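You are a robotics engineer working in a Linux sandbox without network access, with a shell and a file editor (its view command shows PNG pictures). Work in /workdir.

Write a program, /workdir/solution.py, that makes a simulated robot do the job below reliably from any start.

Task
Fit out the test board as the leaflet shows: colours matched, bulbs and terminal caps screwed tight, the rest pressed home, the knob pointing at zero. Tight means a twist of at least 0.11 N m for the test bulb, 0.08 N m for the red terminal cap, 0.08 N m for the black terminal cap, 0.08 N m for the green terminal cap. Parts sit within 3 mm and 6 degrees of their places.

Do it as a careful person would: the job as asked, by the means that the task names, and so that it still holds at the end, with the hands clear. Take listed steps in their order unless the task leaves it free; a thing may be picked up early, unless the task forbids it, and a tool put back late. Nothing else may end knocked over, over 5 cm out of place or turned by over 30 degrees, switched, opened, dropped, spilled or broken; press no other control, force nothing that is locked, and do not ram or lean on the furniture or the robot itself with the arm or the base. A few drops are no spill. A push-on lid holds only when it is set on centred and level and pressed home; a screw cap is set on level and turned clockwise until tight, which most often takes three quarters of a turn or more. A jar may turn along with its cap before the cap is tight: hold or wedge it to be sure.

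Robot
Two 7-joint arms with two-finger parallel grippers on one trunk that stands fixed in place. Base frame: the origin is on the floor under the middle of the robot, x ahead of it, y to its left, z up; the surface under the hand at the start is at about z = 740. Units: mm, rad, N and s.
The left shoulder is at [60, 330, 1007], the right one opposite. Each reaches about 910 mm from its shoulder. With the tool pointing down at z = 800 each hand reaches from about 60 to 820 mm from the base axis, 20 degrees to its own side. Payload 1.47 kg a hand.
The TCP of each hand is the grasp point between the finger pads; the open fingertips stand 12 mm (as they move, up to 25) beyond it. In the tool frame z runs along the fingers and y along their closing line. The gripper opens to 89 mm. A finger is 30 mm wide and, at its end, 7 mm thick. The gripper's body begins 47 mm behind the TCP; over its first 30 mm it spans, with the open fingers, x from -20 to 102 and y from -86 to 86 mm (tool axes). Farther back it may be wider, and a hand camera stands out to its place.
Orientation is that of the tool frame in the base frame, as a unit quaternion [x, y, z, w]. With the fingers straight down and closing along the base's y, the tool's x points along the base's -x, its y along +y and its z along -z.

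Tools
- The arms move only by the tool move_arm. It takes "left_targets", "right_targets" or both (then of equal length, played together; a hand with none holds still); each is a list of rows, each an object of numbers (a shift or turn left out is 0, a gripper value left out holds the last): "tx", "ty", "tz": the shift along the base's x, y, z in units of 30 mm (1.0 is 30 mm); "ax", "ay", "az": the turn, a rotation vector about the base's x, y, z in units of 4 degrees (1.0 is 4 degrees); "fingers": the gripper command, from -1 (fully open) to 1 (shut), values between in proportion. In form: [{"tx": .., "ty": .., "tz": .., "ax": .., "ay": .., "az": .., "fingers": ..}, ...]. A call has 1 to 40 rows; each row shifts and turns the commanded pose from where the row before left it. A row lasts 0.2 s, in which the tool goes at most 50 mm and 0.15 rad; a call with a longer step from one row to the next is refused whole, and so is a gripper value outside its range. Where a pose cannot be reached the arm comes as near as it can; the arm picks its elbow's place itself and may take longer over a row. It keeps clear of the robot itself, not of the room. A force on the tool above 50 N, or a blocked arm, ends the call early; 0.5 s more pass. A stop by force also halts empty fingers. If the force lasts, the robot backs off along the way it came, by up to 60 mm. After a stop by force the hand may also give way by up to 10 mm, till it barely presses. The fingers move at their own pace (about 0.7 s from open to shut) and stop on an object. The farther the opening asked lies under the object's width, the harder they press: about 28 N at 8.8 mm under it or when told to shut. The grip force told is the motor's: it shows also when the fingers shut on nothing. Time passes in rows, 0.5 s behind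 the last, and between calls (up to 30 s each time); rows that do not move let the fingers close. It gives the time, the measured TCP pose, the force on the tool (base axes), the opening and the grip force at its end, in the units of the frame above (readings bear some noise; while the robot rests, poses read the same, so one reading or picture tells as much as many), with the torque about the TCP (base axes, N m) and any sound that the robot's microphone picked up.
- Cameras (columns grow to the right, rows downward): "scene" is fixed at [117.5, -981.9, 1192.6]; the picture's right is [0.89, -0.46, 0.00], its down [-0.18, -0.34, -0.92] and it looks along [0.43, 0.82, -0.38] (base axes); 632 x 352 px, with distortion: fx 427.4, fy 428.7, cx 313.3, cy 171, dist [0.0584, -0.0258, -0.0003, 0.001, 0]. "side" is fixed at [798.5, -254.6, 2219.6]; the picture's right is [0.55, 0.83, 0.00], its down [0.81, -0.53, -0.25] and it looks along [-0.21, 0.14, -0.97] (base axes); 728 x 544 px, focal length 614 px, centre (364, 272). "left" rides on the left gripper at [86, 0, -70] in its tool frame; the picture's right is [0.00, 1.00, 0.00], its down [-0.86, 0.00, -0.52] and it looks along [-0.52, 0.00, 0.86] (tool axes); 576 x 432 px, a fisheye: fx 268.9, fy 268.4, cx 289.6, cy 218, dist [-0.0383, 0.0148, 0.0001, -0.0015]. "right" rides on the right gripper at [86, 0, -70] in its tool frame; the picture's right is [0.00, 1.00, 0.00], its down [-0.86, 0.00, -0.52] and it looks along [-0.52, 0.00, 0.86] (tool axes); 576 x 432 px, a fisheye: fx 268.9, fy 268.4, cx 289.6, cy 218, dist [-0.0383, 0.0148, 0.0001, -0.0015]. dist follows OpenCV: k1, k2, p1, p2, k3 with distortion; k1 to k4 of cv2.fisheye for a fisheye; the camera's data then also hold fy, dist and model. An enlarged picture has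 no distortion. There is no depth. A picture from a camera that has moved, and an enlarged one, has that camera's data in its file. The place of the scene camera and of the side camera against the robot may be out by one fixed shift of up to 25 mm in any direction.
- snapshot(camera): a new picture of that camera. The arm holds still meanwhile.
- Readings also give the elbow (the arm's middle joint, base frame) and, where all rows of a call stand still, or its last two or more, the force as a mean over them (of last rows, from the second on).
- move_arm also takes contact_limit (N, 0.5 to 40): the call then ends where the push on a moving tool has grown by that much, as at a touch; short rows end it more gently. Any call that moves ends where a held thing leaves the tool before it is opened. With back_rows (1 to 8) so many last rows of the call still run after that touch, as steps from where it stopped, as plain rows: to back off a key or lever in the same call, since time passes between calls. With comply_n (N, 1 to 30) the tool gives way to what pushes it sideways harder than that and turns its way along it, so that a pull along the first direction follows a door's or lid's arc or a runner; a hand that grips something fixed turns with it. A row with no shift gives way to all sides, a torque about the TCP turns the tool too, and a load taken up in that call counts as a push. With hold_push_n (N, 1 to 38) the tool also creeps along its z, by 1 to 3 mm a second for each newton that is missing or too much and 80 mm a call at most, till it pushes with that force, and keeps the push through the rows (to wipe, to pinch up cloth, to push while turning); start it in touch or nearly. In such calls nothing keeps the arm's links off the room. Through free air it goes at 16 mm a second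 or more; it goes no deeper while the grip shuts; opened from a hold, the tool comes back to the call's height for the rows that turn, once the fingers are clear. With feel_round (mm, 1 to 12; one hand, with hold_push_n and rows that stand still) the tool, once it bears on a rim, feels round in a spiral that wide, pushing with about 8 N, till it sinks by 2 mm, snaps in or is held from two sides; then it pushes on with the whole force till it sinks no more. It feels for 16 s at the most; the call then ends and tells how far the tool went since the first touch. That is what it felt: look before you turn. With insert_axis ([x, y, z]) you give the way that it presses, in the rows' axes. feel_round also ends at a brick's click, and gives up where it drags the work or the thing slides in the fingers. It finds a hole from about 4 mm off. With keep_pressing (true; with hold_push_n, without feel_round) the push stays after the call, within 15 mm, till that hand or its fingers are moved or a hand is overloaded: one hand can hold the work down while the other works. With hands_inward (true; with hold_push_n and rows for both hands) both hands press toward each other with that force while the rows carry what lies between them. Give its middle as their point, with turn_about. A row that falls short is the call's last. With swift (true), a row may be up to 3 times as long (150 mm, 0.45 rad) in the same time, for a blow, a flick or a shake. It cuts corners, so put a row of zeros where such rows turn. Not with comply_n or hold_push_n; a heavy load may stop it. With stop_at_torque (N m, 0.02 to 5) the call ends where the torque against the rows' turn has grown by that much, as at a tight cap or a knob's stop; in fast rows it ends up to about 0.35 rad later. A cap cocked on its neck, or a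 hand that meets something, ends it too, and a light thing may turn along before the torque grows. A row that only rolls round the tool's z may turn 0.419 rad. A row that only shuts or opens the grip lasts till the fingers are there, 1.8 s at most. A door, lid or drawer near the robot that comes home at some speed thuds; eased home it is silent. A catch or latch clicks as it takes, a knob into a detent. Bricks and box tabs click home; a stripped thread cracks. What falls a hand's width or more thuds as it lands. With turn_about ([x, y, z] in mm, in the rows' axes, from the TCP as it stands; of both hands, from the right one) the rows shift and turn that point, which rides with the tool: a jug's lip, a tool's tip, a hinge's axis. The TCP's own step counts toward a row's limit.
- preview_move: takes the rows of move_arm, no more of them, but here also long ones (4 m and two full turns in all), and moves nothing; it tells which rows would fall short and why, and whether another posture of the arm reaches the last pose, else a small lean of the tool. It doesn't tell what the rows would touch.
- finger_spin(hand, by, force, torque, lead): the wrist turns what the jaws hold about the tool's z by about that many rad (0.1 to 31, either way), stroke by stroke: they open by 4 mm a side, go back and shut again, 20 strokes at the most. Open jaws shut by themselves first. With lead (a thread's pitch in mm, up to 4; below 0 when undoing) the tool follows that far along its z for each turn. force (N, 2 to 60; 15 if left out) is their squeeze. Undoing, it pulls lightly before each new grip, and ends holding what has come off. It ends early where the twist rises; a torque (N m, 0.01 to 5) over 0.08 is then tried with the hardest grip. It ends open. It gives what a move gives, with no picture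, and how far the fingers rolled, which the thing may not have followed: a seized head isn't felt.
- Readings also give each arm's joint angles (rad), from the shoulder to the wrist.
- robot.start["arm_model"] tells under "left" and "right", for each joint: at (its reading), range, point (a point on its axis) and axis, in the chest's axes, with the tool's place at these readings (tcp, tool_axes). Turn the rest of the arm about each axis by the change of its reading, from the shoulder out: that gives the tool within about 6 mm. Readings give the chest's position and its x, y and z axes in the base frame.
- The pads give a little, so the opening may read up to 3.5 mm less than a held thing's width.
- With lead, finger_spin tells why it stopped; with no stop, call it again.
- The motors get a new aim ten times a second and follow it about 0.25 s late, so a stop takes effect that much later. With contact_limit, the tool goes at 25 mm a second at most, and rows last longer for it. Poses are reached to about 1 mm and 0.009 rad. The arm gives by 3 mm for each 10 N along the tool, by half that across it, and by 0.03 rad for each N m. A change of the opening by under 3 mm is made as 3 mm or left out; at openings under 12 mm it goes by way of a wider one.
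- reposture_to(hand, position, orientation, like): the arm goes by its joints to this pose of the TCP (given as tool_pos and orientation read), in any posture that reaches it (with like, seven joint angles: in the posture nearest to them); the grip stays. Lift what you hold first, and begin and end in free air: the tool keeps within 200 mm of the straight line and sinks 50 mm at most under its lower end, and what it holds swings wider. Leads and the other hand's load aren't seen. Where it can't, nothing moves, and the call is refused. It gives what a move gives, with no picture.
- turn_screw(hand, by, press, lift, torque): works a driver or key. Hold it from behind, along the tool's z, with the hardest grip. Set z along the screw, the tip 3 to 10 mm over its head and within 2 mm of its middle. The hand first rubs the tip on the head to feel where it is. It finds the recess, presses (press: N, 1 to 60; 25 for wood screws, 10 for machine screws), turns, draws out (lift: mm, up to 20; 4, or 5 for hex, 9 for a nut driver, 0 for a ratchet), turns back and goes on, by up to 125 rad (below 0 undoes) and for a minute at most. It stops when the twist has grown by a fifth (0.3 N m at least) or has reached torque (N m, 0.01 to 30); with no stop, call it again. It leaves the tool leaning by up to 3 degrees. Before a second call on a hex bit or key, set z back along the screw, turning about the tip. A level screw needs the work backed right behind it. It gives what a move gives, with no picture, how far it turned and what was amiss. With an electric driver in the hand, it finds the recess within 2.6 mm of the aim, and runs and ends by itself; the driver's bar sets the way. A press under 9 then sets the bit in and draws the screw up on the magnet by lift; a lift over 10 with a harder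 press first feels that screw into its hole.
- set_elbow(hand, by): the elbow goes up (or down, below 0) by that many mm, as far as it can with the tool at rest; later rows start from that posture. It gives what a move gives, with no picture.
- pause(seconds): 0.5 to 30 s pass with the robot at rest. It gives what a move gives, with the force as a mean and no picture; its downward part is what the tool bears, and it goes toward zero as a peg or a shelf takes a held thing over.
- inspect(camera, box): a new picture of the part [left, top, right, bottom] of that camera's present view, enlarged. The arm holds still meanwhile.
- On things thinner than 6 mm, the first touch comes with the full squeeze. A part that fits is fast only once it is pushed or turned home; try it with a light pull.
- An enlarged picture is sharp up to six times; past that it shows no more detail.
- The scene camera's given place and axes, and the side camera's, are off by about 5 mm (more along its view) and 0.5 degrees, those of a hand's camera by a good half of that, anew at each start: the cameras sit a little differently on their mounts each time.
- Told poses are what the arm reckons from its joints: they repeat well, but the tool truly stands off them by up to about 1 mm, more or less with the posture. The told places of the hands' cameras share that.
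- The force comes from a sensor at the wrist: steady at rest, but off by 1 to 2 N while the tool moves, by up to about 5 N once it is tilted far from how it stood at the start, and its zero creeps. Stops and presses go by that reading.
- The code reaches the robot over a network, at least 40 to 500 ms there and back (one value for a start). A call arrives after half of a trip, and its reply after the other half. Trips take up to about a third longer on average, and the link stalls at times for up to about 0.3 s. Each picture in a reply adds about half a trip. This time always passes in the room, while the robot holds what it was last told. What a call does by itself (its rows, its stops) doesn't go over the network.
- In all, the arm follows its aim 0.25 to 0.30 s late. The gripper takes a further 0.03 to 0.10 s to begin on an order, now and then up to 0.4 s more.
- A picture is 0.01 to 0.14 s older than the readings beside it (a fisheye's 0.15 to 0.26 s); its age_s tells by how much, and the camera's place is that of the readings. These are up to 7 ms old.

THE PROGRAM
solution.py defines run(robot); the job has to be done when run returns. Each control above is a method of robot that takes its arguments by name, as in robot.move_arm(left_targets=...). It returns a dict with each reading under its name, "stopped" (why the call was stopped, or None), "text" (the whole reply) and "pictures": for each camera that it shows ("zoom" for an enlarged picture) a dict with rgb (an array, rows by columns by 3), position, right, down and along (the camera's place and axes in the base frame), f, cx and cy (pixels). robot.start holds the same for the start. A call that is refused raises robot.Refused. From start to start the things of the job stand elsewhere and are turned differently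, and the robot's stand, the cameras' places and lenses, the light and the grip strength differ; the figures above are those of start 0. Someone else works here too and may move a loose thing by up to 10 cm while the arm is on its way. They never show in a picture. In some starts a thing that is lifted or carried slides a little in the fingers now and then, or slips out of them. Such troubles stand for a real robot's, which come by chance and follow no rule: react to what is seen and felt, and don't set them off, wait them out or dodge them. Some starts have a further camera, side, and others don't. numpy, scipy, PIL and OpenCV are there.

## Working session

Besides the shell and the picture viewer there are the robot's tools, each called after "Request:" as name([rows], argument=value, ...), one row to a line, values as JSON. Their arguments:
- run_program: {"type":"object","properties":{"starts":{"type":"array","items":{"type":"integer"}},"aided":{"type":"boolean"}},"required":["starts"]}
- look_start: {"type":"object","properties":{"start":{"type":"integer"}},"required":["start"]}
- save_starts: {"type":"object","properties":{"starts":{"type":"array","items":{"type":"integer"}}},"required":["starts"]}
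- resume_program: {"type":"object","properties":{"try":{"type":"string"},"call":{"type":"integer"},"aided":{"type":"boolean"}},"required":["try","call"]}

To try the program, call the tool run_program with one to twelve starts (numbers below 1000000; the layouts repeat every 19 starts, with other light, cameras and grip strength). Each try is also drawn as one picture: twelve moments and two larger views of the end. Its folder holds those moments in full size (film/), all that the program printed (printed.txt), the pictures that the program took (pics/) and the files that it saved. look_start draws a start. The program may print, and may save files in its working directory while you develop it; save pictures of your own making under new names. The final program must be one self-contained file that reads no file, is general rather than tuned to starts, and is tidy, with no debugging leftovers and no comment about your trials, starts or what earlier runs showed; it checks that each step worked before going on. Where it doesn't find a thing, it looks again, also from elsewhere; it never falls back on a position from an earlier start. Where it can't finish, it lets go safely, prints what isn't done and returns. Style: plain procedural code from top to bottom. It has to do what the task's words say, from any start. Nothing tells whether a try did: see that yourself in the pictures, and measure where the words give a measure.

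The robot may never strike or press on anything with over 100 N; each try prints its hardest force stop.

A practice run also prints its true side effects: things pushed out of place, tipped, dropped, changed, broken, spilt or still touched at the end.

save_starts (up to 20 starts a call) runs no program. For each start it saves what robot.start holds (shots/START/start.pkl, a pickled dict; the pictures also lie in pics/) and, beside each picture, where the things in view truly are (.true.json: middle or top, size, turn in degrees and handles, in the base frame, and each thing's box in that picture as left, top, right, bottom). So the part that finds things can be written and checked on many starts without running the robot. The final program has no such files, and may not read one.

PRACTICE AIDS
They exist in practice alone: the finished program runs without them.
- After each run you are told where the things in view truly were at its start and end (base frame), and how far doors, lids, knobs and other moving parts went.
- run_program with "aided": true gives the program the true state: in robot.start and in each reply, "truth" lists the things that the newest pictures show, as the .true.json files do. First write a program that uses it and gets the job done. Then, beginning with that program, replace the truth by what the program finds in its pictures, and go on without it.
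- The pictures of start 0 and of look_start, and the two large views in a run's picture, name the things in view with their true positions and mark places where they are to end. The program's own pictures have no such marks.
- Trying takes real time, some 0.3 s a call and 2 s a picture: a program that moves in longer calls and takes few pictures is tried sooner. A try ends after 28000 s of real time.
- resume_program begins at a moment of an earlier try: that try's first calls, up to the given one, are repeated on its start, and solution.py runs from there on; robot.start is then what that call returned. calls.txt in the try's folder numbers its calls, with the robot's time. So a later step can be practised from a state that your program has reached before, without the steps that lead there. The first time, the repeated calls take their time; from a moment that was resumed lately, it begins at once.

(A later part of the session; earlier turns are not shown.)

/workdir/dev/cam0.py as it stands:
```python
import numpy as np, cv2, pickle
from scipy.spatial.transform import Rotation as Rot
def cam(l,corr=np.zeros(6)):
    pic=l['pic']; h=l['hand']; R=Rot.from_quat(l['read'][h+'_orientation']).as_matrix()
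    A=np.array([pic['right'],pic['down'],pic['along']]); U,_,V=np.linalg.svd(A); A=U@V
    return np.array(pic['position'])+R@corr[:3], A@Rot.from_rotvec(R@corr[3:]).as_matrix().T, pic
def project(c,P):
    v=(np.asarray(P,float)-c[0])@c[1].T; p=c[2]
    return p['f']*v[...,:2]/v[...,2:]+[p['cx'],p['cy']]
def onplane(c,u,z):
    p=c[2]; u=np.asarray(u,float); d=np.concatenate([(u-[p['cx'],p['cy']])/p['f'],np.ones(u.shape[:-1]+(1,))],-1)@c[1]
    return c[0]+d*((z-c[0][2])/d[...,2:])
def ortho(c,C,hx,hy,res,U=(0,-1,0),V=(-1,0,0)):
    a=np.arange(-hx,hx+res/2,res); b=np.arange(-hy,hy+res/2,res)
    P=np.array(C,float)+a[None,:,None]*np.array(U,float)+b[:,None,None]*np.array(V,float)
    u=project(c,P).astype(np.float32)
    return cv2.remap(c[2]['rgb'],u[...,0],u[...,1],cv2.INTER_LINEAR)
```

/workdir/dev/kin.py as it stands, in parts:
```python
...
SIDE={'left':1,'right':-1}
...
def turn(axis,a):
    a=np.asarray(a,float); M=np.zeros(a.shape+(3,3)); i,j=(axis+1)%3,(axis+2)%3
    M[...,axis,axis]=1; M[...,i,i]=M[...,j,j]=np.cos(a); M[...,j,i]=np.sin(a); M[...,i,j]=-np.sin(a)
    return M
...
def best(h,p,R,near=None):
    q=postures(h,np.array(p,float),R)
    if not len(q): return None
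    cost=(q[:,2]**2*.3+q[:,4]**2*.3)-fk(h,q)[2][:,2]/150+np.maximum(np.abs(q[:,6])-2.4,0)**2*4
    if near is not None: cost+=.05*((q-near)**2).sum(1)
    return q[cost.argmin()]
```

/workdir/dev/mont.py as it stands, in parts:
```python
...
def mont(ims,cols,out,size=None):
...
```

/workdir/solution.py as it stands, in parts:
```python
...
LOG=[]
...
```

View /workdir/pics/a.png

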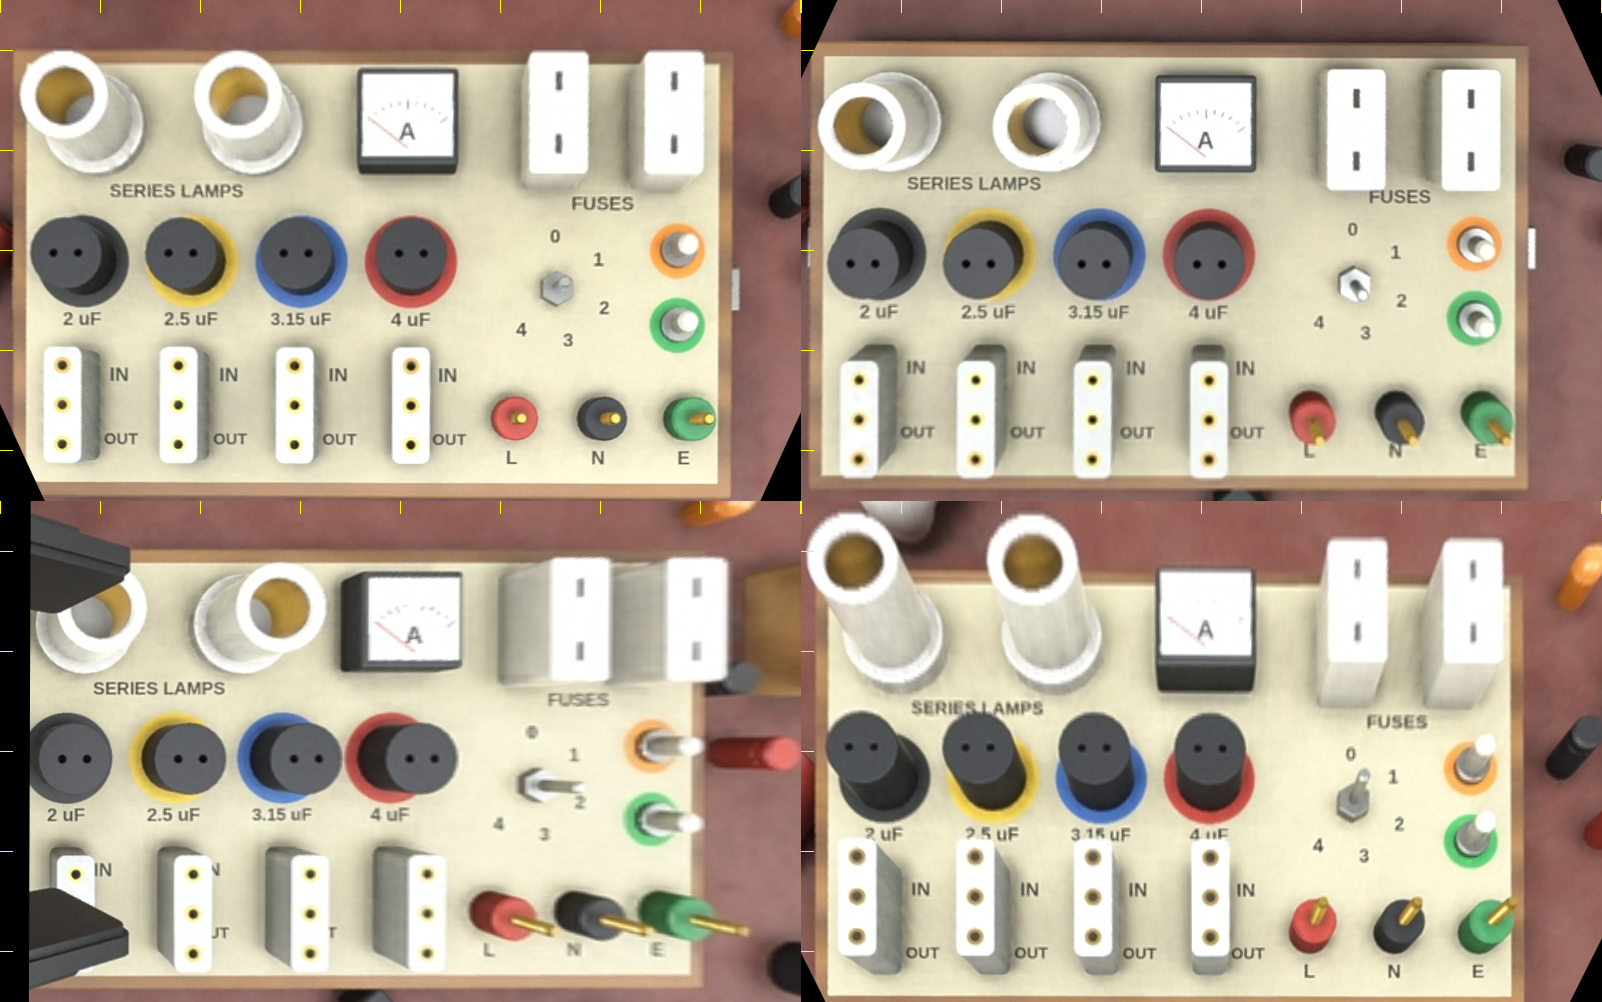

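```bash
cd /workdir; cat > dev/ba.py <<'E'
import sys; sys.path.insert(0,'dev')
from cam0 import *; from mont import *
from scipy.optimize import least_squares
np.set_printoptions(precision=2,suppress=True,linewidth=170)
L=pickle.load(open('runs/007_start0/log.pkl','rb'))
L=[l for l in L if 'grip' not in l['tag']][:19]
def tri(obs,corr=np.zeros(6)):
    A=np.zeros((3,3)); b=np.zeros(3)
    for i,(x,y) in zip((0,2,4,5),obs):
        c0=cam(L[i]); P=np.array([535+125-y*.5,-70+200-x*.5,780]); c=cam(L[i],corr); Q=onplane(c,project(c0,P),780)
        d=Q-c[0]; d/=np.linalg.norm(d); M=np.eye(3)-np.outer(d,d); A+=M; b+=M@c[0]
    return np.linalg.solve(A,b)
F=[]
for k in range(4):
    for j in range(3):
        F.append(('link',tri([([62,178,294,410][k],[365,405,444][j]),([58,174,291,408][k],[380,420,459][j]),([76,193,310,427][k],[373,413,452][j]),([56,174,292,409][k],[355,395,435][j])])))
for k in range(4):
    for j in range(2):
        F.append(('cap',tri([([53,168,283,399][k]+25*j,253),([49,164,280,396][k]+25*j,264),([62,178,294,410][k]+25*j,258),([47,163,279,396][k]+25*j,247)])))
for k in range(2):
    for j in range(2):
        F.append(('slot',tri([([559,674][k],[80,144][j]),([555,670][k],[98,162][j]),([580,696][k],[87,150][j]),([556,672][k],[68,132][j])])))
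def detect(c,P,kind,rng):
    res=.2; im=ortho(c,P,rng+6,rng+6,res).astype(np.float32).mean(2)
    y,x=np.mgrid[-25:26,-25:26]*res; r=np.hypot(x,y)
    if kind=='slot': inside=np.clip(1.3-np.abs(x),0,.4)*np.clip(4.2-np.abs(y),0,.4); m=(np.abs(x)<3.5)
    else: inside=np.clip((2.2 if kind=='link' else 2.0)-r,0,.4); m=r<4.5
    T=-inside.astype(np.float32)
    s=cv2.matchTemplate(im,T,cv2.TM_CCOEFF_NORMED); j,i=np.unravel_index(s.argmax(),s.shape)
    if not(0<i<s.shape[1]-1 and 0<j<s.shape[0]-1) or s.max()<.6 or im.min()==0: return None
    di=(s[j,i-1]-s[j,i+1])/(2*(s[j,i-1]+s[j,i+1]-2*s[j,i])); dj=(s[j-1,i]-s[j+1,i])/(2*(s[j-1,i]+s[j+1,i]-2*s[j,i]))
    n=(s.shape[0]-1)/2
    return project(c,P+[-(j+dj-n)*res,-(i+di-n)*res,0])
X=np.array([f[1] for f in F]); corr={'left':np.zeros(6),'right':np.zeros(6)}; own=np.zeros((len(L),3))
for rng in (5,2.5,2):
    obs=[]
    for i,l in enumerate(L):
        c=cam(l,corr[l['hand']])
        for k,f in enumerate(F):
            u=detect(c,X[k]+own[i],f[0],rng)
            if u is not None: obs.append((i,k,u))
    I=np.array([o[0] for o in obs]); K=np.array([o[1] for o in obs]); U=np.array([o[2] for o in obs])
    def res(v):
        X=v[12:12+72].reshape(-1,3); own=v[84:].reshape(-1,3); out=[]
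        for i,l in enumerate(L):
            c=cam(l,v[:6]*[1,1,1,.01,.01,.01] if l['hand']=='left' else v[6:12]*[1,1,1,.01,.01,.01]); m=I==i
            out.append(((project(c,X[K[m]]+own[i])-U[m])/.3).ravel())
        return np.concatenate(out+[own.ravel()/.4,v[:12]/np.tile([3,3,3,.5,.5,.5],2)])
    s=least_squares(res,np.r_[np.zeros(12),X.ravel(),own.ravel()],loss='soft_l1'); v=s.x
    corr={'left':v[:6]*[1,1,1,.01,.01,.01],'right':v[6:12]*[1,1,1,.01,.01,.01]}; X=v[12:84].reshape(-1,3); own=v[84:].reshape(-1,3)
    print(len(obs),np.median(np.abs(s.fun[:2*len(obs)]))*.3,v[:12])
print(np.c_[own,np.bincount(I,minlength=len(L))]); print(X)
pickle.dump((corr,own,X),open('dev/cal0.pkl','wb'))
cl=corr['left']
for n,o in dict(lamp1=[(63,95),(60,126),(101,108),(52,61)],lamp2=[(238,95),(235,126),(281,107),(231,60)],shaft=[(562,284),(559,290),(580,286),(560,273)],olens=[(687,243),(684,250),(692,246),(684,242)],glens=[(687,321),(684,327),(692,322),(684,320)],L=[(521,418),(518,441),(552,430),(521,402)],N=[(615,418),(612,441),(648,430),(616,401)],E=[(709,419),(705,440),(744,430),(711,401)],zero=[(555,236),(552,229),(531,231),(550,252)],oring=[(677,250),(673,243),(650,244),(669,266)],c1=[(14,52),(11,42),(-10,45),(7,68)],c2=[(733,52),(727,45),(706,52),(722,73)],c3=[(730,497),(727,489),(704,487),(722,510)],Lbase=[(514,417),(511,421),(506,418),(512,421)],meter=[(408,113),(405,123),(412,119),(405,112)]).items(): print(n,tri(o,cl))
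E
python3 dev/ba.py
```

```text
344 0.04838931693618065 [-0.53 -0.35  1.14 -0.27  0.28 -0.33 -0.1  -0.48 -0.75 -0.26 -0.15  0.49]
343 0.048594419050658644 [-0.52 -0.33  1.18 -0.26  0.28 -0.33 -0.11 -0.47 -0.71 -0.25 -0.15  0.49]
346 0.046580940563131897 [-0.52 -0.33  1.19 -0.26  0.28 -0.33 -0.11 -0.47 -0.71 -0.25 -0.15  0.49]
[[-0.02 -0.29  0.21 24.  ]
 [ 0.05 -0.19 -0.07 24.  ]
 [ 0.09 -0.05  0.01 23.  ]
 [-0.26 -0.17 -0.03 24.  ]
 [ 0.05  0.15  0.09 22.  ]
 [-0.16 -0.35 -0.2  24.  ]
 [ 0.17 -0.19 -0.18 24.  ]
 [ 0.06 -0.16  0.06 14.  ]
 [-0.23  0.03 -0.06  6.  ]
 [ 0.11 -0.15  0.12 10.  ]
 [ 0.02 -0.02  0.05  5.  ]
 [ 0.   -0.    0.    0.  ]
 [-0.07 -0.13 -0.48  2.  ]
 [-0.05  0.44 -0.02 24.  ]
 [-0.32  0.36 -0.01 24.  ]
 [-0.11  0.81  0.17 24.  ]
 [ 0.08  0.79  0.19 24.  ]
 [ 0.37  0.17  0.45 24.  ]
 [ 0.21 -0.13 -0.4  24.  ]]
[[ 475.91   93.53  788.55]
 [ 456.89   93.53  788.57]
 [ 437.89   93.52  788.59]
 [ 475.89   37.54  788.48]
 [ 456.89   37.55  788.5 ]
 [ 437.87   37.56  788.49]
 [ 475.86  -18.45  788.45]
 [ 456.85  -18.45  788.47]
 [ 437.85  -18.44  788.46]
 [ 475.84  -74.45  788.36]
 [ 456.83  -74.45  788.38]
 [ 437.83  -74.42  788.37]
 [ 530.85   99.5   786.25]
 [ 530.84   87.49  786.21]
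 [ 530.86   43.51  786.2 ]
 [ 530.91   31.53  786.17]
 [ 530.8   -12.5   786.1 ]
 [ 530.8   -24.5   786.09]
 [ 530.86  -68.45  786.1 ]
 [ 530.82  -80.42  786.09]
 [ 611.75 -144.49  790.01]
 [ 581.82 -144.56  789.7 ]
 [ 611.76 -199.41  789.94]
 [ 581.76 -199.39  789.89]]
lamp1 [598.49  85.68 799.28]
lamp2 [598.73   5.27 799.49]
shaft [ 517.2  -148.05  786.8 ]
olens [ 536.71 -210.23  783.44]
glens [ 498.86 -210.6   783.07]
L [ 450.5  -126.7   793.26]
N [ 450.69 -170.83  793.65]
E [ 450.71 -215.02  793.65]
zero [ 544.13 -148.62  772.21]
oring [ 537.16 -210.84  772.19]
c1 [640.04 132.06 770.25]
c2 [ 637.9 -238.7  772.4]
c3 [ 410.61 -238.97  771.89]
Lbase [ 450.67 -126.25  779.46]
meter [599.18 -72.96 783.83]
```

```bash
cd /workdir
python3 - <<'E'
import sys; sys.path.insert(0,'dev')
from cam0 import *; from mont import *
corr,own,X=pickle.load(open('dev/cal0.pkl','rb'))
L=[l for l in pickle.load(open('runs/007_start0/log.pkl','rb')) if 'grip' in l['tag']]
def grid(im,res,step,x0,y0):
    im=(255*(im/255.)**.6).astype(np.uint8); o=im.copy()
    for k in range(-200,201,step):
        i=int(round(x0+k/res)); j=int(round(y0+k/res))
        cv2.line(o,(i,0),(i,2000),(0,255,255),1); cv2.line(o,(0,j),(2000,j),(0,255,255),1)
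    o=cv2.addWeighted(o,.3,im,.7,0)
    for k in range(-200,201,step*2):
        cv2.putText(o,str(k),(int(x0+k/res)-8,10),0,.35,(255,255,0)); cv2.putText(o,str(k),(0,int(y0+k/res)+3),0,.35,(255,255,0))
    return o
ims=[]
for i,ax,off in ((0,1,8),(2,1,8),(5,0,0),(3,0,50)):
    l=L[i]; p=np.array(l['read']['right_tool_pos']); R=Rot.from_quat(l['read']['right_orientation']).as_matrix()
    im=ortho(cam(l,corr['left']),p-55*R[:,2]+[0,0,off]+(15*R[:,0] if ax==0 else 0),100,85,.28,R[:,ax],R[:,2])
    ims.append(grid(im,.28,10,(100-(15 if ax==0 else 0))/.28,(85+55)/.28))
mont(ims,2,'pics/a.png')
L=pickle.load(open('runs/005_start0/log.pkl','rb'))[4:]
ims=[]
for i,P,yaw in ((0,[353,-230,755],28),(2,[377,-90,746],131),(10,[352,219,752.5],66),(12,[533,172,756],55),(14,[682,314,759],104)):
    l=L[i]; a=np.radians(yaw); 
    if i in (10,12,14):
        a=np.radians({10:66,12:-35,14:72}[i])
    im=ortho(cam(l,corr[l['hand']]),P,42,42,.16,[-np.sin(a),np.cos(a),0],[np.cos(a),np.sin(a),0])
    ims.append(grid(im,.16,5,42/.16,42/.16))
l=L[1]; ims.append(l['pic']['rgb'][25:550,25:550])
mont(ims,3,'pics/b.png')
E
```

```text
(no output)
```

View /workdir/pics/a.png

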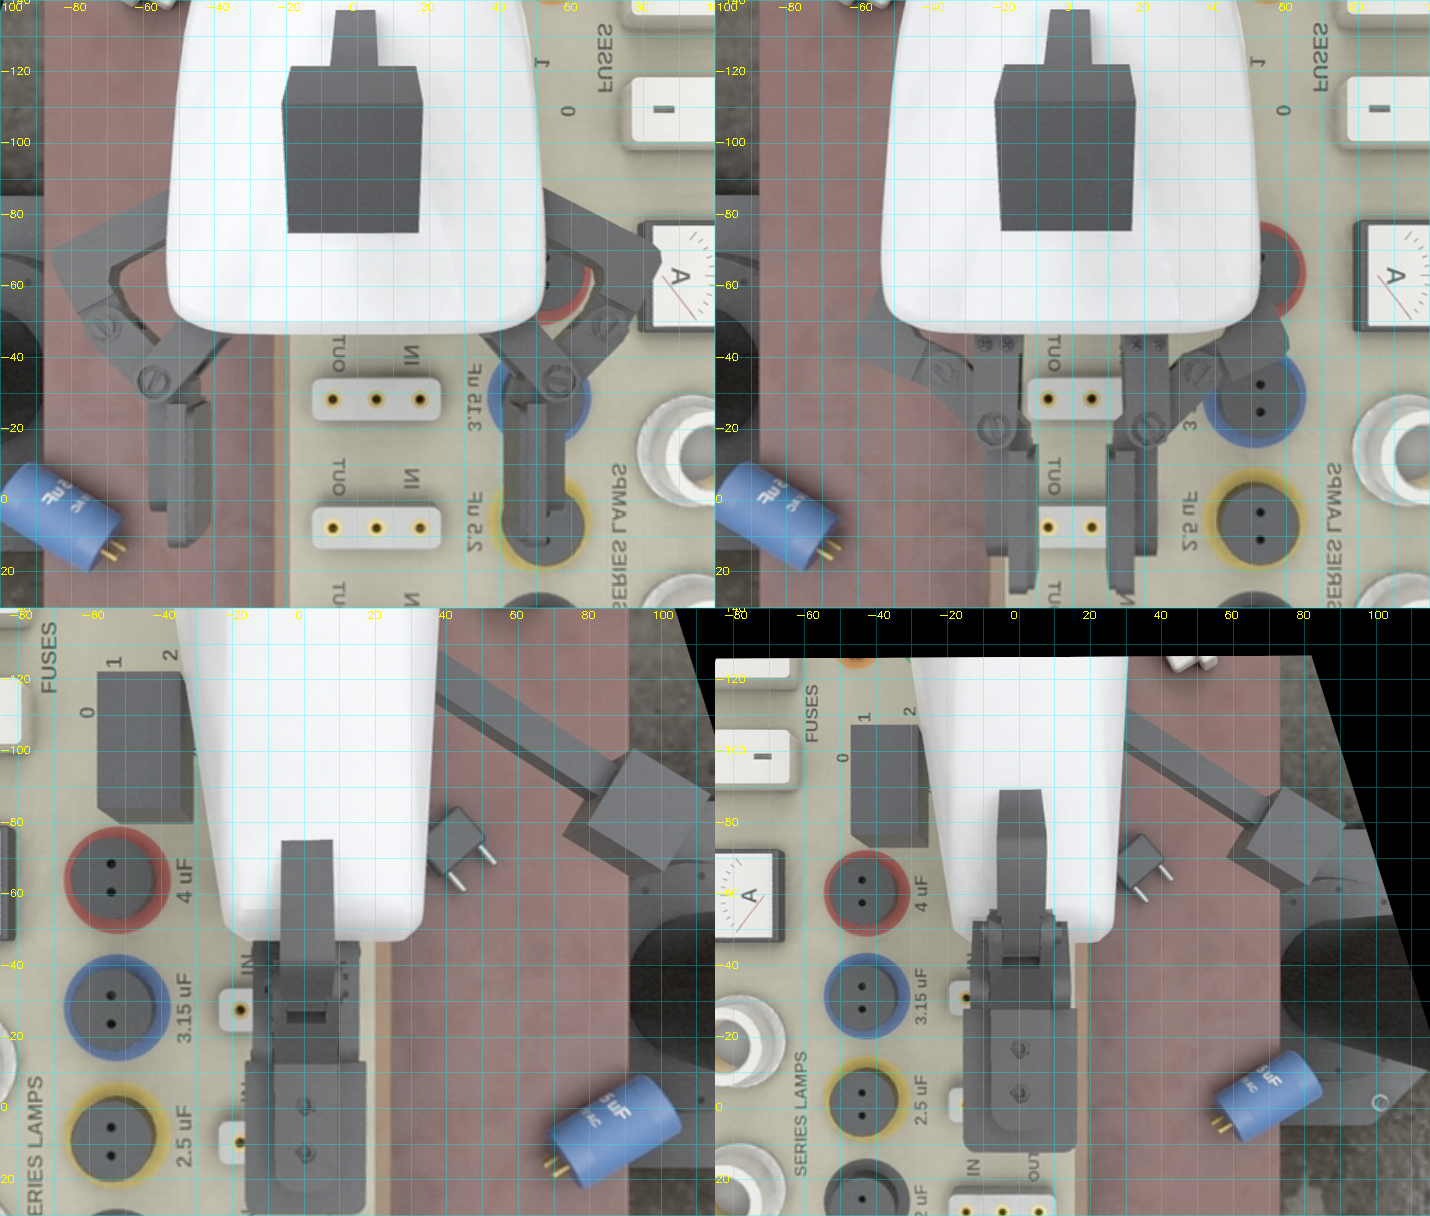

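View /workdir/pics/b.png

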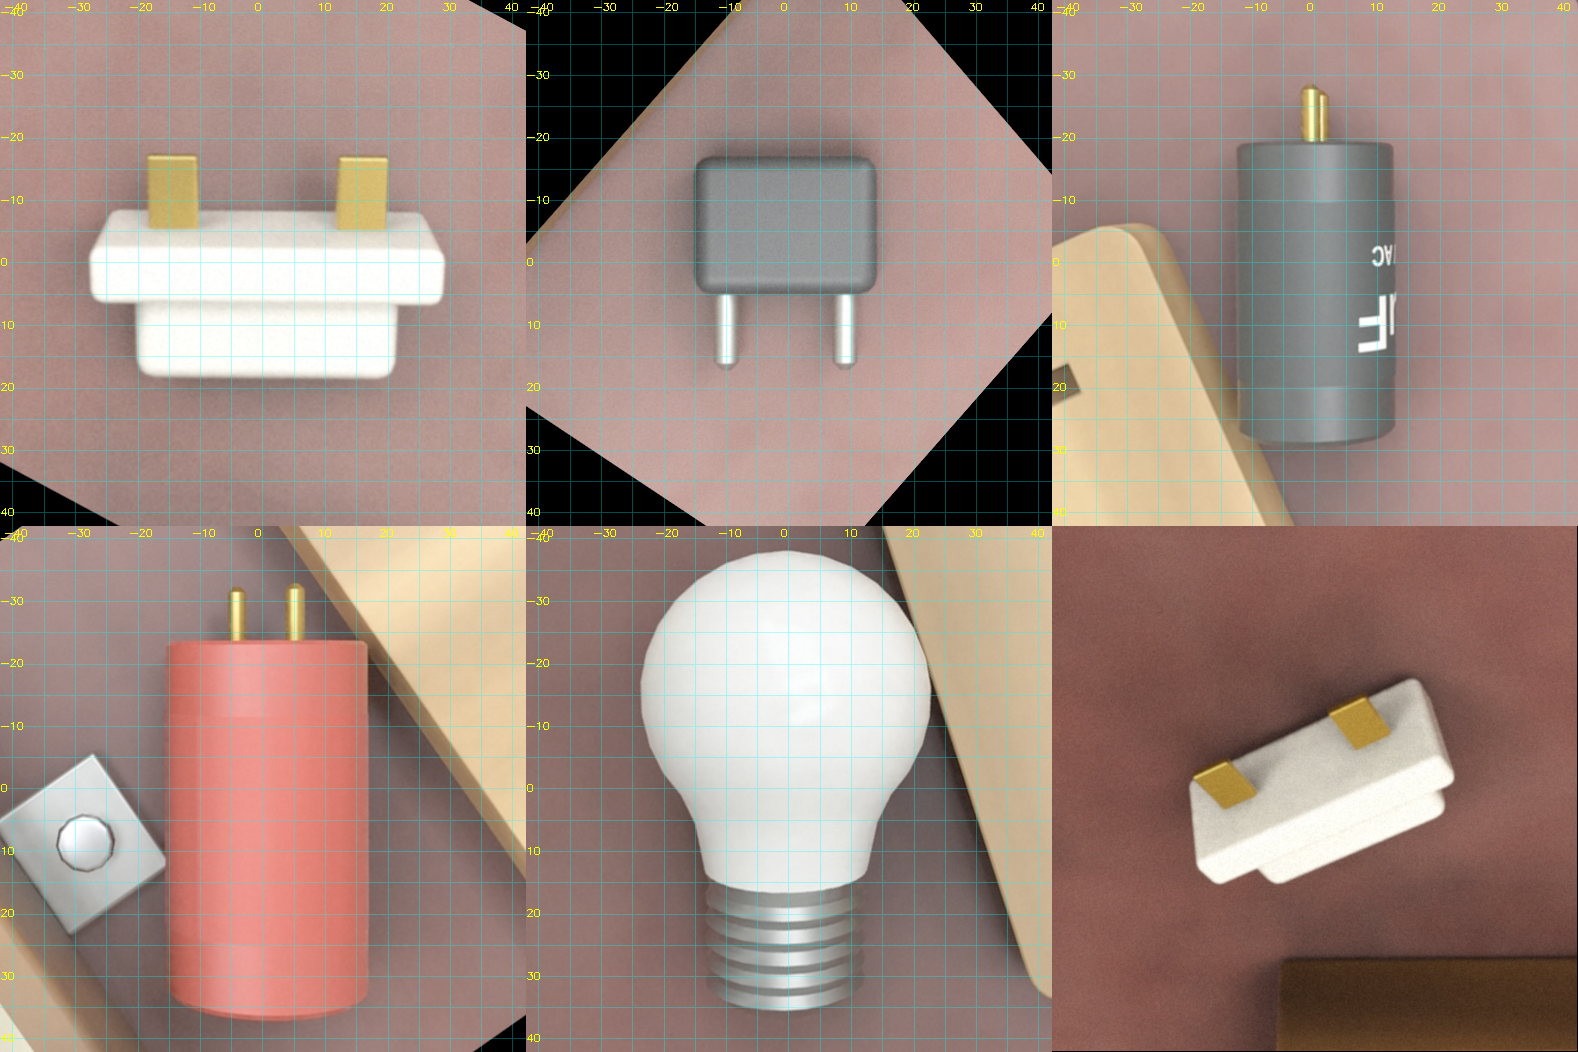

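```bash
cd /workdir
cat > dev/x1.py <<'E'
import time, pickle, traceback, cv2
from scipy.spatial.transform import Slerp
np.set_printoptions(precision=2,suppress=True,linewidth=170)
DOWN=np.diag([-1.,1,-1])
def rz(a): return turn(2,np.radians(a))
def ry(a): return turn(1,np.radians(a))
def rx(a): return turn(0,np.radians(a))
S={}; LOG=[]
OTHER={'left':'right','right':'left'}
def note(r):
    if 'left_tool_pos' in r: S['r']=r
    return r
def pose(h):
    r=S['r']; return np.array(r[h+'_tool_pos'],float), Rot.from_quat(r[h+'_orientation']).as_matrix()
def joints(h): return np.array(S['r'][h+'_joint angles'])
def tip(w): return np.sqrt(55**2-(w/2-9)**2)-29.9
def fcmd(w): return float(np.clip(1-2*w/89,-1,1))
def row(d=(0,0,0),w=(0,0,0)): return dict(zip(['tx','ty','tz','ax','ay','az'],map(float,np.r_[np.array(d)/30,np.degrees(w)/4])))
def extra(r):
    return ' | '.join(l for l in r['text'].split('\n') if not l.startswith(('left_','right_','chest','time','left j','right j')))
def call(h,rows,tag='',**k):
    r=note(S['robot'].move_arm(**{h+'_targets':rows},**k))
    print(tag,h,'t',r['time'],pose(h)[0],'F',r[h+'_ft_force'],r[h+'_ft_torque'],'w',r[h+'_width'],r[h+'_gripper_force'],extra(r)); return r
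def go(h,p,R,step=45,w=None,tag='go',**k):
    p=np.array(p,float); p0,R0=pose(h); q0=joints(h); q=best(h,p,R,q0); s=-SIDE[h]
    if q is None: raise Exception('no ik %s %s'%(h,p))
    if Rot.from_matrix(R@R0.T).magnitude()<.3: q=q0
    A=R0@turn(2,-s*q0[6]); B=R@turn(2,-s*q[6]); v=Rot.from_matrix(B@A.T).as_rotvec()
    def at(n): return [Rot.from_rotvec(v*t).as_matrix()@A@turn(2,s*(q0[6]+t*(q[6]-q0[6]))) for t in np.linspace(0,1,n+1)]
    Rs=at(10); ang=max(Rot.from_matrix(b@a.T).magnitude() for a,b in zip(Rs,Rs[1:]))*10
    n=int(max(1,np.ceil(max(np.linalg.norm(p-p0)/step,ang/.14)))); Rs=at(n)
    rows=[row((p-p0)/n,Rot.from_matrix(b@a.T).as_rotvec()) for a,b in zip(Rs,Rs[1:])]+[{},{}]
    if w is not None: rows[0]['fingers']=fcmd(w)
    while rows:
        r=call(h,rows[:40],tag,**k); rows=rows[40:]
        if r['stopped']: break
    a,Q=pose(h); e=np.degrees(Rot.from_matrix(Q@R.T).as_rotvec())
    if np.linalg.norm(a-p)>1 or np.linalg.norm(e)>.5: print('    err',a-p,e,joints(h),q)
    return r
def grip(h,w): return call(h,[{'fingers':fcmd(w)}],'grip')
def proj(h,P):
    p,R=pose(h); c=S['robot'].start['pictures'].get(h) or dict(dist=[-0.0383, 0.0148, 0.0001, -0.0015],cx=289.6,cy=218,f=268.9) if 'pictures' in S['robot'].start else None
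    Rc=np.array([[0,1,0],[-.856,0,-.517],[-.517,0,.856]])
    v=Rc@(R.T@(np.array(P)-p)-[86.4,0,-70.2])
    th=np.arctan2(np.hypot(v[0],v[1]),v[2]); k=c['dist']
    td=th*(1+k[0]*th**2+k[1]*th**4+k[2]*th**6+k[3]*th**8)
    return np.array([c['cx'],c['cy']])+c['f']*td*v[:2]/np.hypot(v[0],v[1])
def at(h,P,half,tag=''):
    u=proj(h,P); box=[max(0,u[0]-half),max(0,u[1]-half),min(576,u[0]+half),min(432,u[1]+half)]
    r=S['robot'].inspect(camera=h,box=[int(b) for b in box])
    LOG.append(dict(tag=tag,pic=r['pictures']['zoom'],hand=h,read={k:v for k,v in S['r'].items() if k not in('pictures','text')},box=box))
def frame(x,z):
    x=np.array(x,float); z=np.array(z,float); z/=np.linalg.norm(z); x-=z*(x@z); x/=np.linalg.norm(x); return np.c_[x,np.cross(z,x),z]
def dirn(a): return np.array([np.cos(np.radians(a)),np.sin(np.radians(a)),0])
UP=np.array([0,0,1.])
def run(robot):
    S['robot']=robot; note(robot.start)
    try: main(robot)
    except Exception: print(traceback.format_exc())
    pickle.dump(LOG,open('log.pkl','wb'))
def pick(h,O,M,gA,RA,w,wo):
    """part origin O, axes M; grasp gA, RA in the part's frame"""
    p=O+M@gA; R=M@RA
    go(h,[p[0],p[1],900],R,w=wo); go(h,p+[0,0,30],R); go(h,p,R,step=10); grip(h,0); go(h,[p[0],p[1],930],R)
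def hand_over(h,gA,RA,gB,RB,wA,wB,H=np.array([430,0,900.])):
    b=OTHER[h]; s=SIDE[h]
    M=frame([0,s,1],[0,-s,1])
    pA,TA,pB,TB=H+M@gA,M@RA,H+M@gB,M@RB
    go(b,pB-90*TB[:,2],TB,w=wB+14); go(h,pA,TA)
    at(b,H,60,'before')
    go(b,pB-25*TB[:,2],TB); go(b,pB,TB,step=10); grip(b,0); at(h,H,100,'both'); grip(h,wA+20); go(h,pA-70*TA[:,2],TA)
    at(h,H,60,'A sees'); at(b,H,60,'B sees')
    go(h,[350,450*s,1000],rz(180)@DOWN)
def insert(h,P,M,gB,RB,pin,push=20,feel=4,off=(0,0,0)):
    p=P+M@gB+off; R=M@RB
    go(h,p+[0,0,90],R); at(h,P+[0,0,70],100,'hover')
    go(h,p+[0,0,pin+4],R); at(h,P,60,'near')
    call(h,[{}]*3,'feel',hold_push_n=push,feel_round=feel); print('   from the place',pose(h)[0]-p+off)
    at(h,P,60,'in')
    call(h,[{}]*8,'push',hold_push_n=36); print('   from the place',pose(h)[0]-p+off)
    return p,R
B0=np.array([525.,-54,0])
RA=frame([0,0,-1],[-1,0,0]); RB=frame([1,0,0],[0,0,-1])
E
cat dev/kin.py dev/x1.py > solution.py; cat >> solution.py <<'E'
def main(robot):
    go('left',[350,450,1000],rz(180)@DOWN); go('right',[350,-450,1000],rz(180)@DOWN)
    # link
    z=-dirn(131); M=frame(UP,z); O=np.array([377,-90,746.])-5*z
    gA=np.array([tip(29)-6+1.5,0,-5]); gB=np.array([0,0,12+tip(29)])
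    pick('left',O,M,gA,RA,29,45)
    hand_over('left',gA,RA,gB,RB,29,29)
    p,R=insert('right',B0+[-77.5,-20,788.3],frame([0,1,0],UP),gB,RB,12)
    grip('right',40); go('right',p+[0,0,100],R); at('right',B0+[-77.5,-20,795],60,'done')
    go('right',[350,-450,1000],rz(180)@DOWN)
    # fuse
    z=dirn(28)*np.sin(np.radians(108))+UP*np.cos(np.radians(108)); M=frame(UP,z); O=np.array([353,-230,752.])-6*z
    RAf=M.T@frame(-dirn(28),-UP); gA=M.T@(np.r_[(O-9*dirn(28))[:2],743+tip(54)]-O); gB=np.array([0,0,12+tip(40)])
    pick('left',O,M,gA,RAf,54,70)
    hand_over('left',gA,RAf,gB,RB,54,40)
    p,R=insert('right',B0+[72,-90,790],frame([0,1,0],UP),gB,RB,12)
    grip('right',55); go('right',p+[0,0,100],R); at('right',B0+[72,-90,795],60,'done')
E
```

```text
(no output)
```

Request:
run_program(starts=[0])

```text
start 0: the program ran to its end; ended at 151 s after 59 calls; force stops 1, the hardest at 53 N; side effects: tb link0 on the floor; picture: runs/008_start0/film.png
truly, at the start (base frame, mm): test bulb middle [682.0, 314.0, 759.0], turned 134.0 degrees; test bulb middle [727.0, 92.0, 759.0], turned 22.0 degrees; fuse carrier middle [353.0, -230.0, 752.0], turned 28.0 degrees; fuse carrier middle [809.0, -402.0, 752.0], turned -63.0 degrees; black capacitor middle [352.0, 219.0, 752.0], turned 66.0 degrees; shorting link middle [377.0, -90.0, 746.0], turned 131.0 degrees; yellow capacitor middle [750.0, 236.0, 753.0], turned -98.0 degrees; shorting link middle [383.0, 406.0, 746.0], turned 158.0 degrees; blue capacitor middle [312.0, 41.0, 755.0], turned 123.0 degrees; shorting link middle [584.0, 431.0, 746.0], turned 65.0 degrees; red capacitor middle [533.0, 172.0, 756.0], turned 55.0 degrees; shorting link middle [512.0, 399.0, 746.0], turned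 169.0 degrees; regulator knob middle [403.0, -356.0, 749.0], turned -16.0 degrees; orange lens middle [678.0, -295.0, 748.0], turned -98.0 degrees; green lens middle [505.0, -600.0, 748.0], turned -159.0 degrees; red terminal cap middle [533.0, -312.0, 749.0], turned 167.0 degrees
truly, at the end (base frame, mm): test bulb middle [682.0, 314.0, 759.0], turned 134.0 degrees; test bulb middle [727.0, 92.0, 759.0], turned 22.0 degrees; fuse carrier middle [597.0, -145.0, 796.0], turned 90.0 degrees; fuse carrier middle [809.0, -402.0, 752.0], turned -63.0 degrees; black capacitor middle [352.0, 219.0, 752.0], turned 66.0 degrees; shorting link middle [154.0, -10.0, 6.0], turned -134.0 degrees; yellow capacitor middle [750.0, 236.0, 753.0], turned -98.0 degrees; shorting link middle [383.0, 406.0, 746.0], turned 158.0 degrees; blue capacitor middle [307.0, 49.0, 755.0], turned 121.0 degrees; shorting link middle [584.0, 431.0, 746.0], turned 65.0 degrees; red capacitor middle [533.0, 172.0, 756.0], turned 55.0 degrees; shorting link middle [512.0, 399.0, 746.0], turned 169.0 degrees; regulator knob middle [403.0, -356.0, 749.0], turned -16.0 degrees; orange lens middle [678.0, -295.0, 748.0], turned -98.0 degrees; green lens middle [505.0, -600.0, 748.0], turned -159.0 degrees; red terminal cap middle [533.0, -312.0, 749.0], turned 167.0 degrees
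e measured one
    err [ -28.4  -197.71   17.61] [-19.56  27.49 -35.81] [ 1.12 -0.88 -0.99  2.37 -0.29  1.26 -0.41] [ 0.65 -0.27 -0.36  2.41  0.87  0.92 -1.8 ]
go left t 114.0 [429.4  11.5 899.3] F [-0.2, -0.2, -0.4] [0.02, 0.0, 0.03] w 54.1 28.4 stops so far: 1, the hardest at 53 N
    err [-0.6  -2.58  2.23] [-0.04  0.08 -0.33] [0.1  0.1  0.28 2.42 1.54 0.96 0.72] [-0.66  0.19  1.06  2.43  1.48  0.84  0.72]
go right t 117.6 [429.6 -43.3 942.9] F [-0.4, 0.1, -0.3] [0.02, -0.04, -0.04] w 54.1 0.0 stops so far: 1, the hardest at 53 N
go right t 119.6 [430.  -25.5 925.8] F [-0.4, 0.1, 0.0] [0.01, -0.05, -0.02] w 54.1 0.1 stops so far: 1, the hardest at 53 N
grip right t 121.6 [429.5 -25.8 926.3] F [-1.3, -0.2, 0.3] [-0.03, -0.01, -0.05] w 42.0 27.5 stops so far: 1, the hardest at 53 N
grip left t 123.8 [429.7  11.5 899.4] F [-0.2, -0.2, 0.1] [0.04, 0.0, 0.03] w 74.0 0.1 stops so far: 1, the hardest at 53 N
go left t 125.7 [429.8  76.4 928.3] F [-0.1, -0.4, 0.1] [0.03, 0.0, 0.03] w 74.0 0.0 stops so far: 1, the hardest at 53 N
go left t 131.4 [ 350.   450.2 1000.2] F [-0.1, -0.2, 0.0] [0.02, -0.02, 0.0] w 74.0 0.0 stops so far: 1, the hardest at 53 N
go right t 134.0 [ 597.4 -144.4  916.1] F [-0.2, 0.1, -0.2] [0.0, -0.03, 0.0] w 42.0 27.9 stops so far: 1, the hardest at 53 N
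    err [ 0.4  -0.4   0.11] [-0.65  0.   -0.32] [ 2.63 -0.65 -2.05  1.67 -0.62  1.22 -0.84] [ 0.53  0.38 -0.23  1.7   0.1   1.07 -1.3 ]
go right t 136.7 [ 596.8 -143.5  842.3] F [-0.1, 0.1, -0.1] [-0.02, 0.0, 0.01] w 42.0 28.1 stops so far: 1, the hardest at 53 N
feel right t 141.8 [ 597.1 -143.8  823.1] F [-0.9, 0.0, 1.0] [-0.02, -0.08, 0.02] w 42.0 27.7 the right tool went since the first touch: [0.0, 0.1, -8.2] | heard: snap | stops so far: 1, the hardest at 53 N | stopped in row 3 (right hand): it sank and bears again, or is held from two sides; the commanded pose is now the measured one
   from the place [ 0.1   0.2  -2.89]
push right t 145.1 [ 597.3 -143.6  823. ] F [-16.8, -10.1, 35.3] [-0.16, 0.41, 0.02] w 42.0 28.2 stops so far: 1, the hardest at 53 N
   from the place [ 0.3   0.4  -2.99]
grip right t 147.4 [ 597.3 -143.8  823. ] F [-0.2, 0.2, -0.2] [-0.02, -0.03, 0.01] w 54.7 0.0 stops so far: 1, the hardest at 53 N
go right t 149.5 [ 596.7 -144.5  906.6] F [-0.3, 0.1, -0.2] [-0.01, -0.03, 0.0] w 54.7 0.0 stops so far: 1, the hardest at 53 N
    err [ -0.3   -0.5  -19.39] [-0.08  0.08  0.16] [ 2.59 -0.7  -1.99  1.68 -0.68  1.22 -0.81] [ 2.65 -0.8  -2.12  1.75 -0.78  1.06 -0.76]
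```

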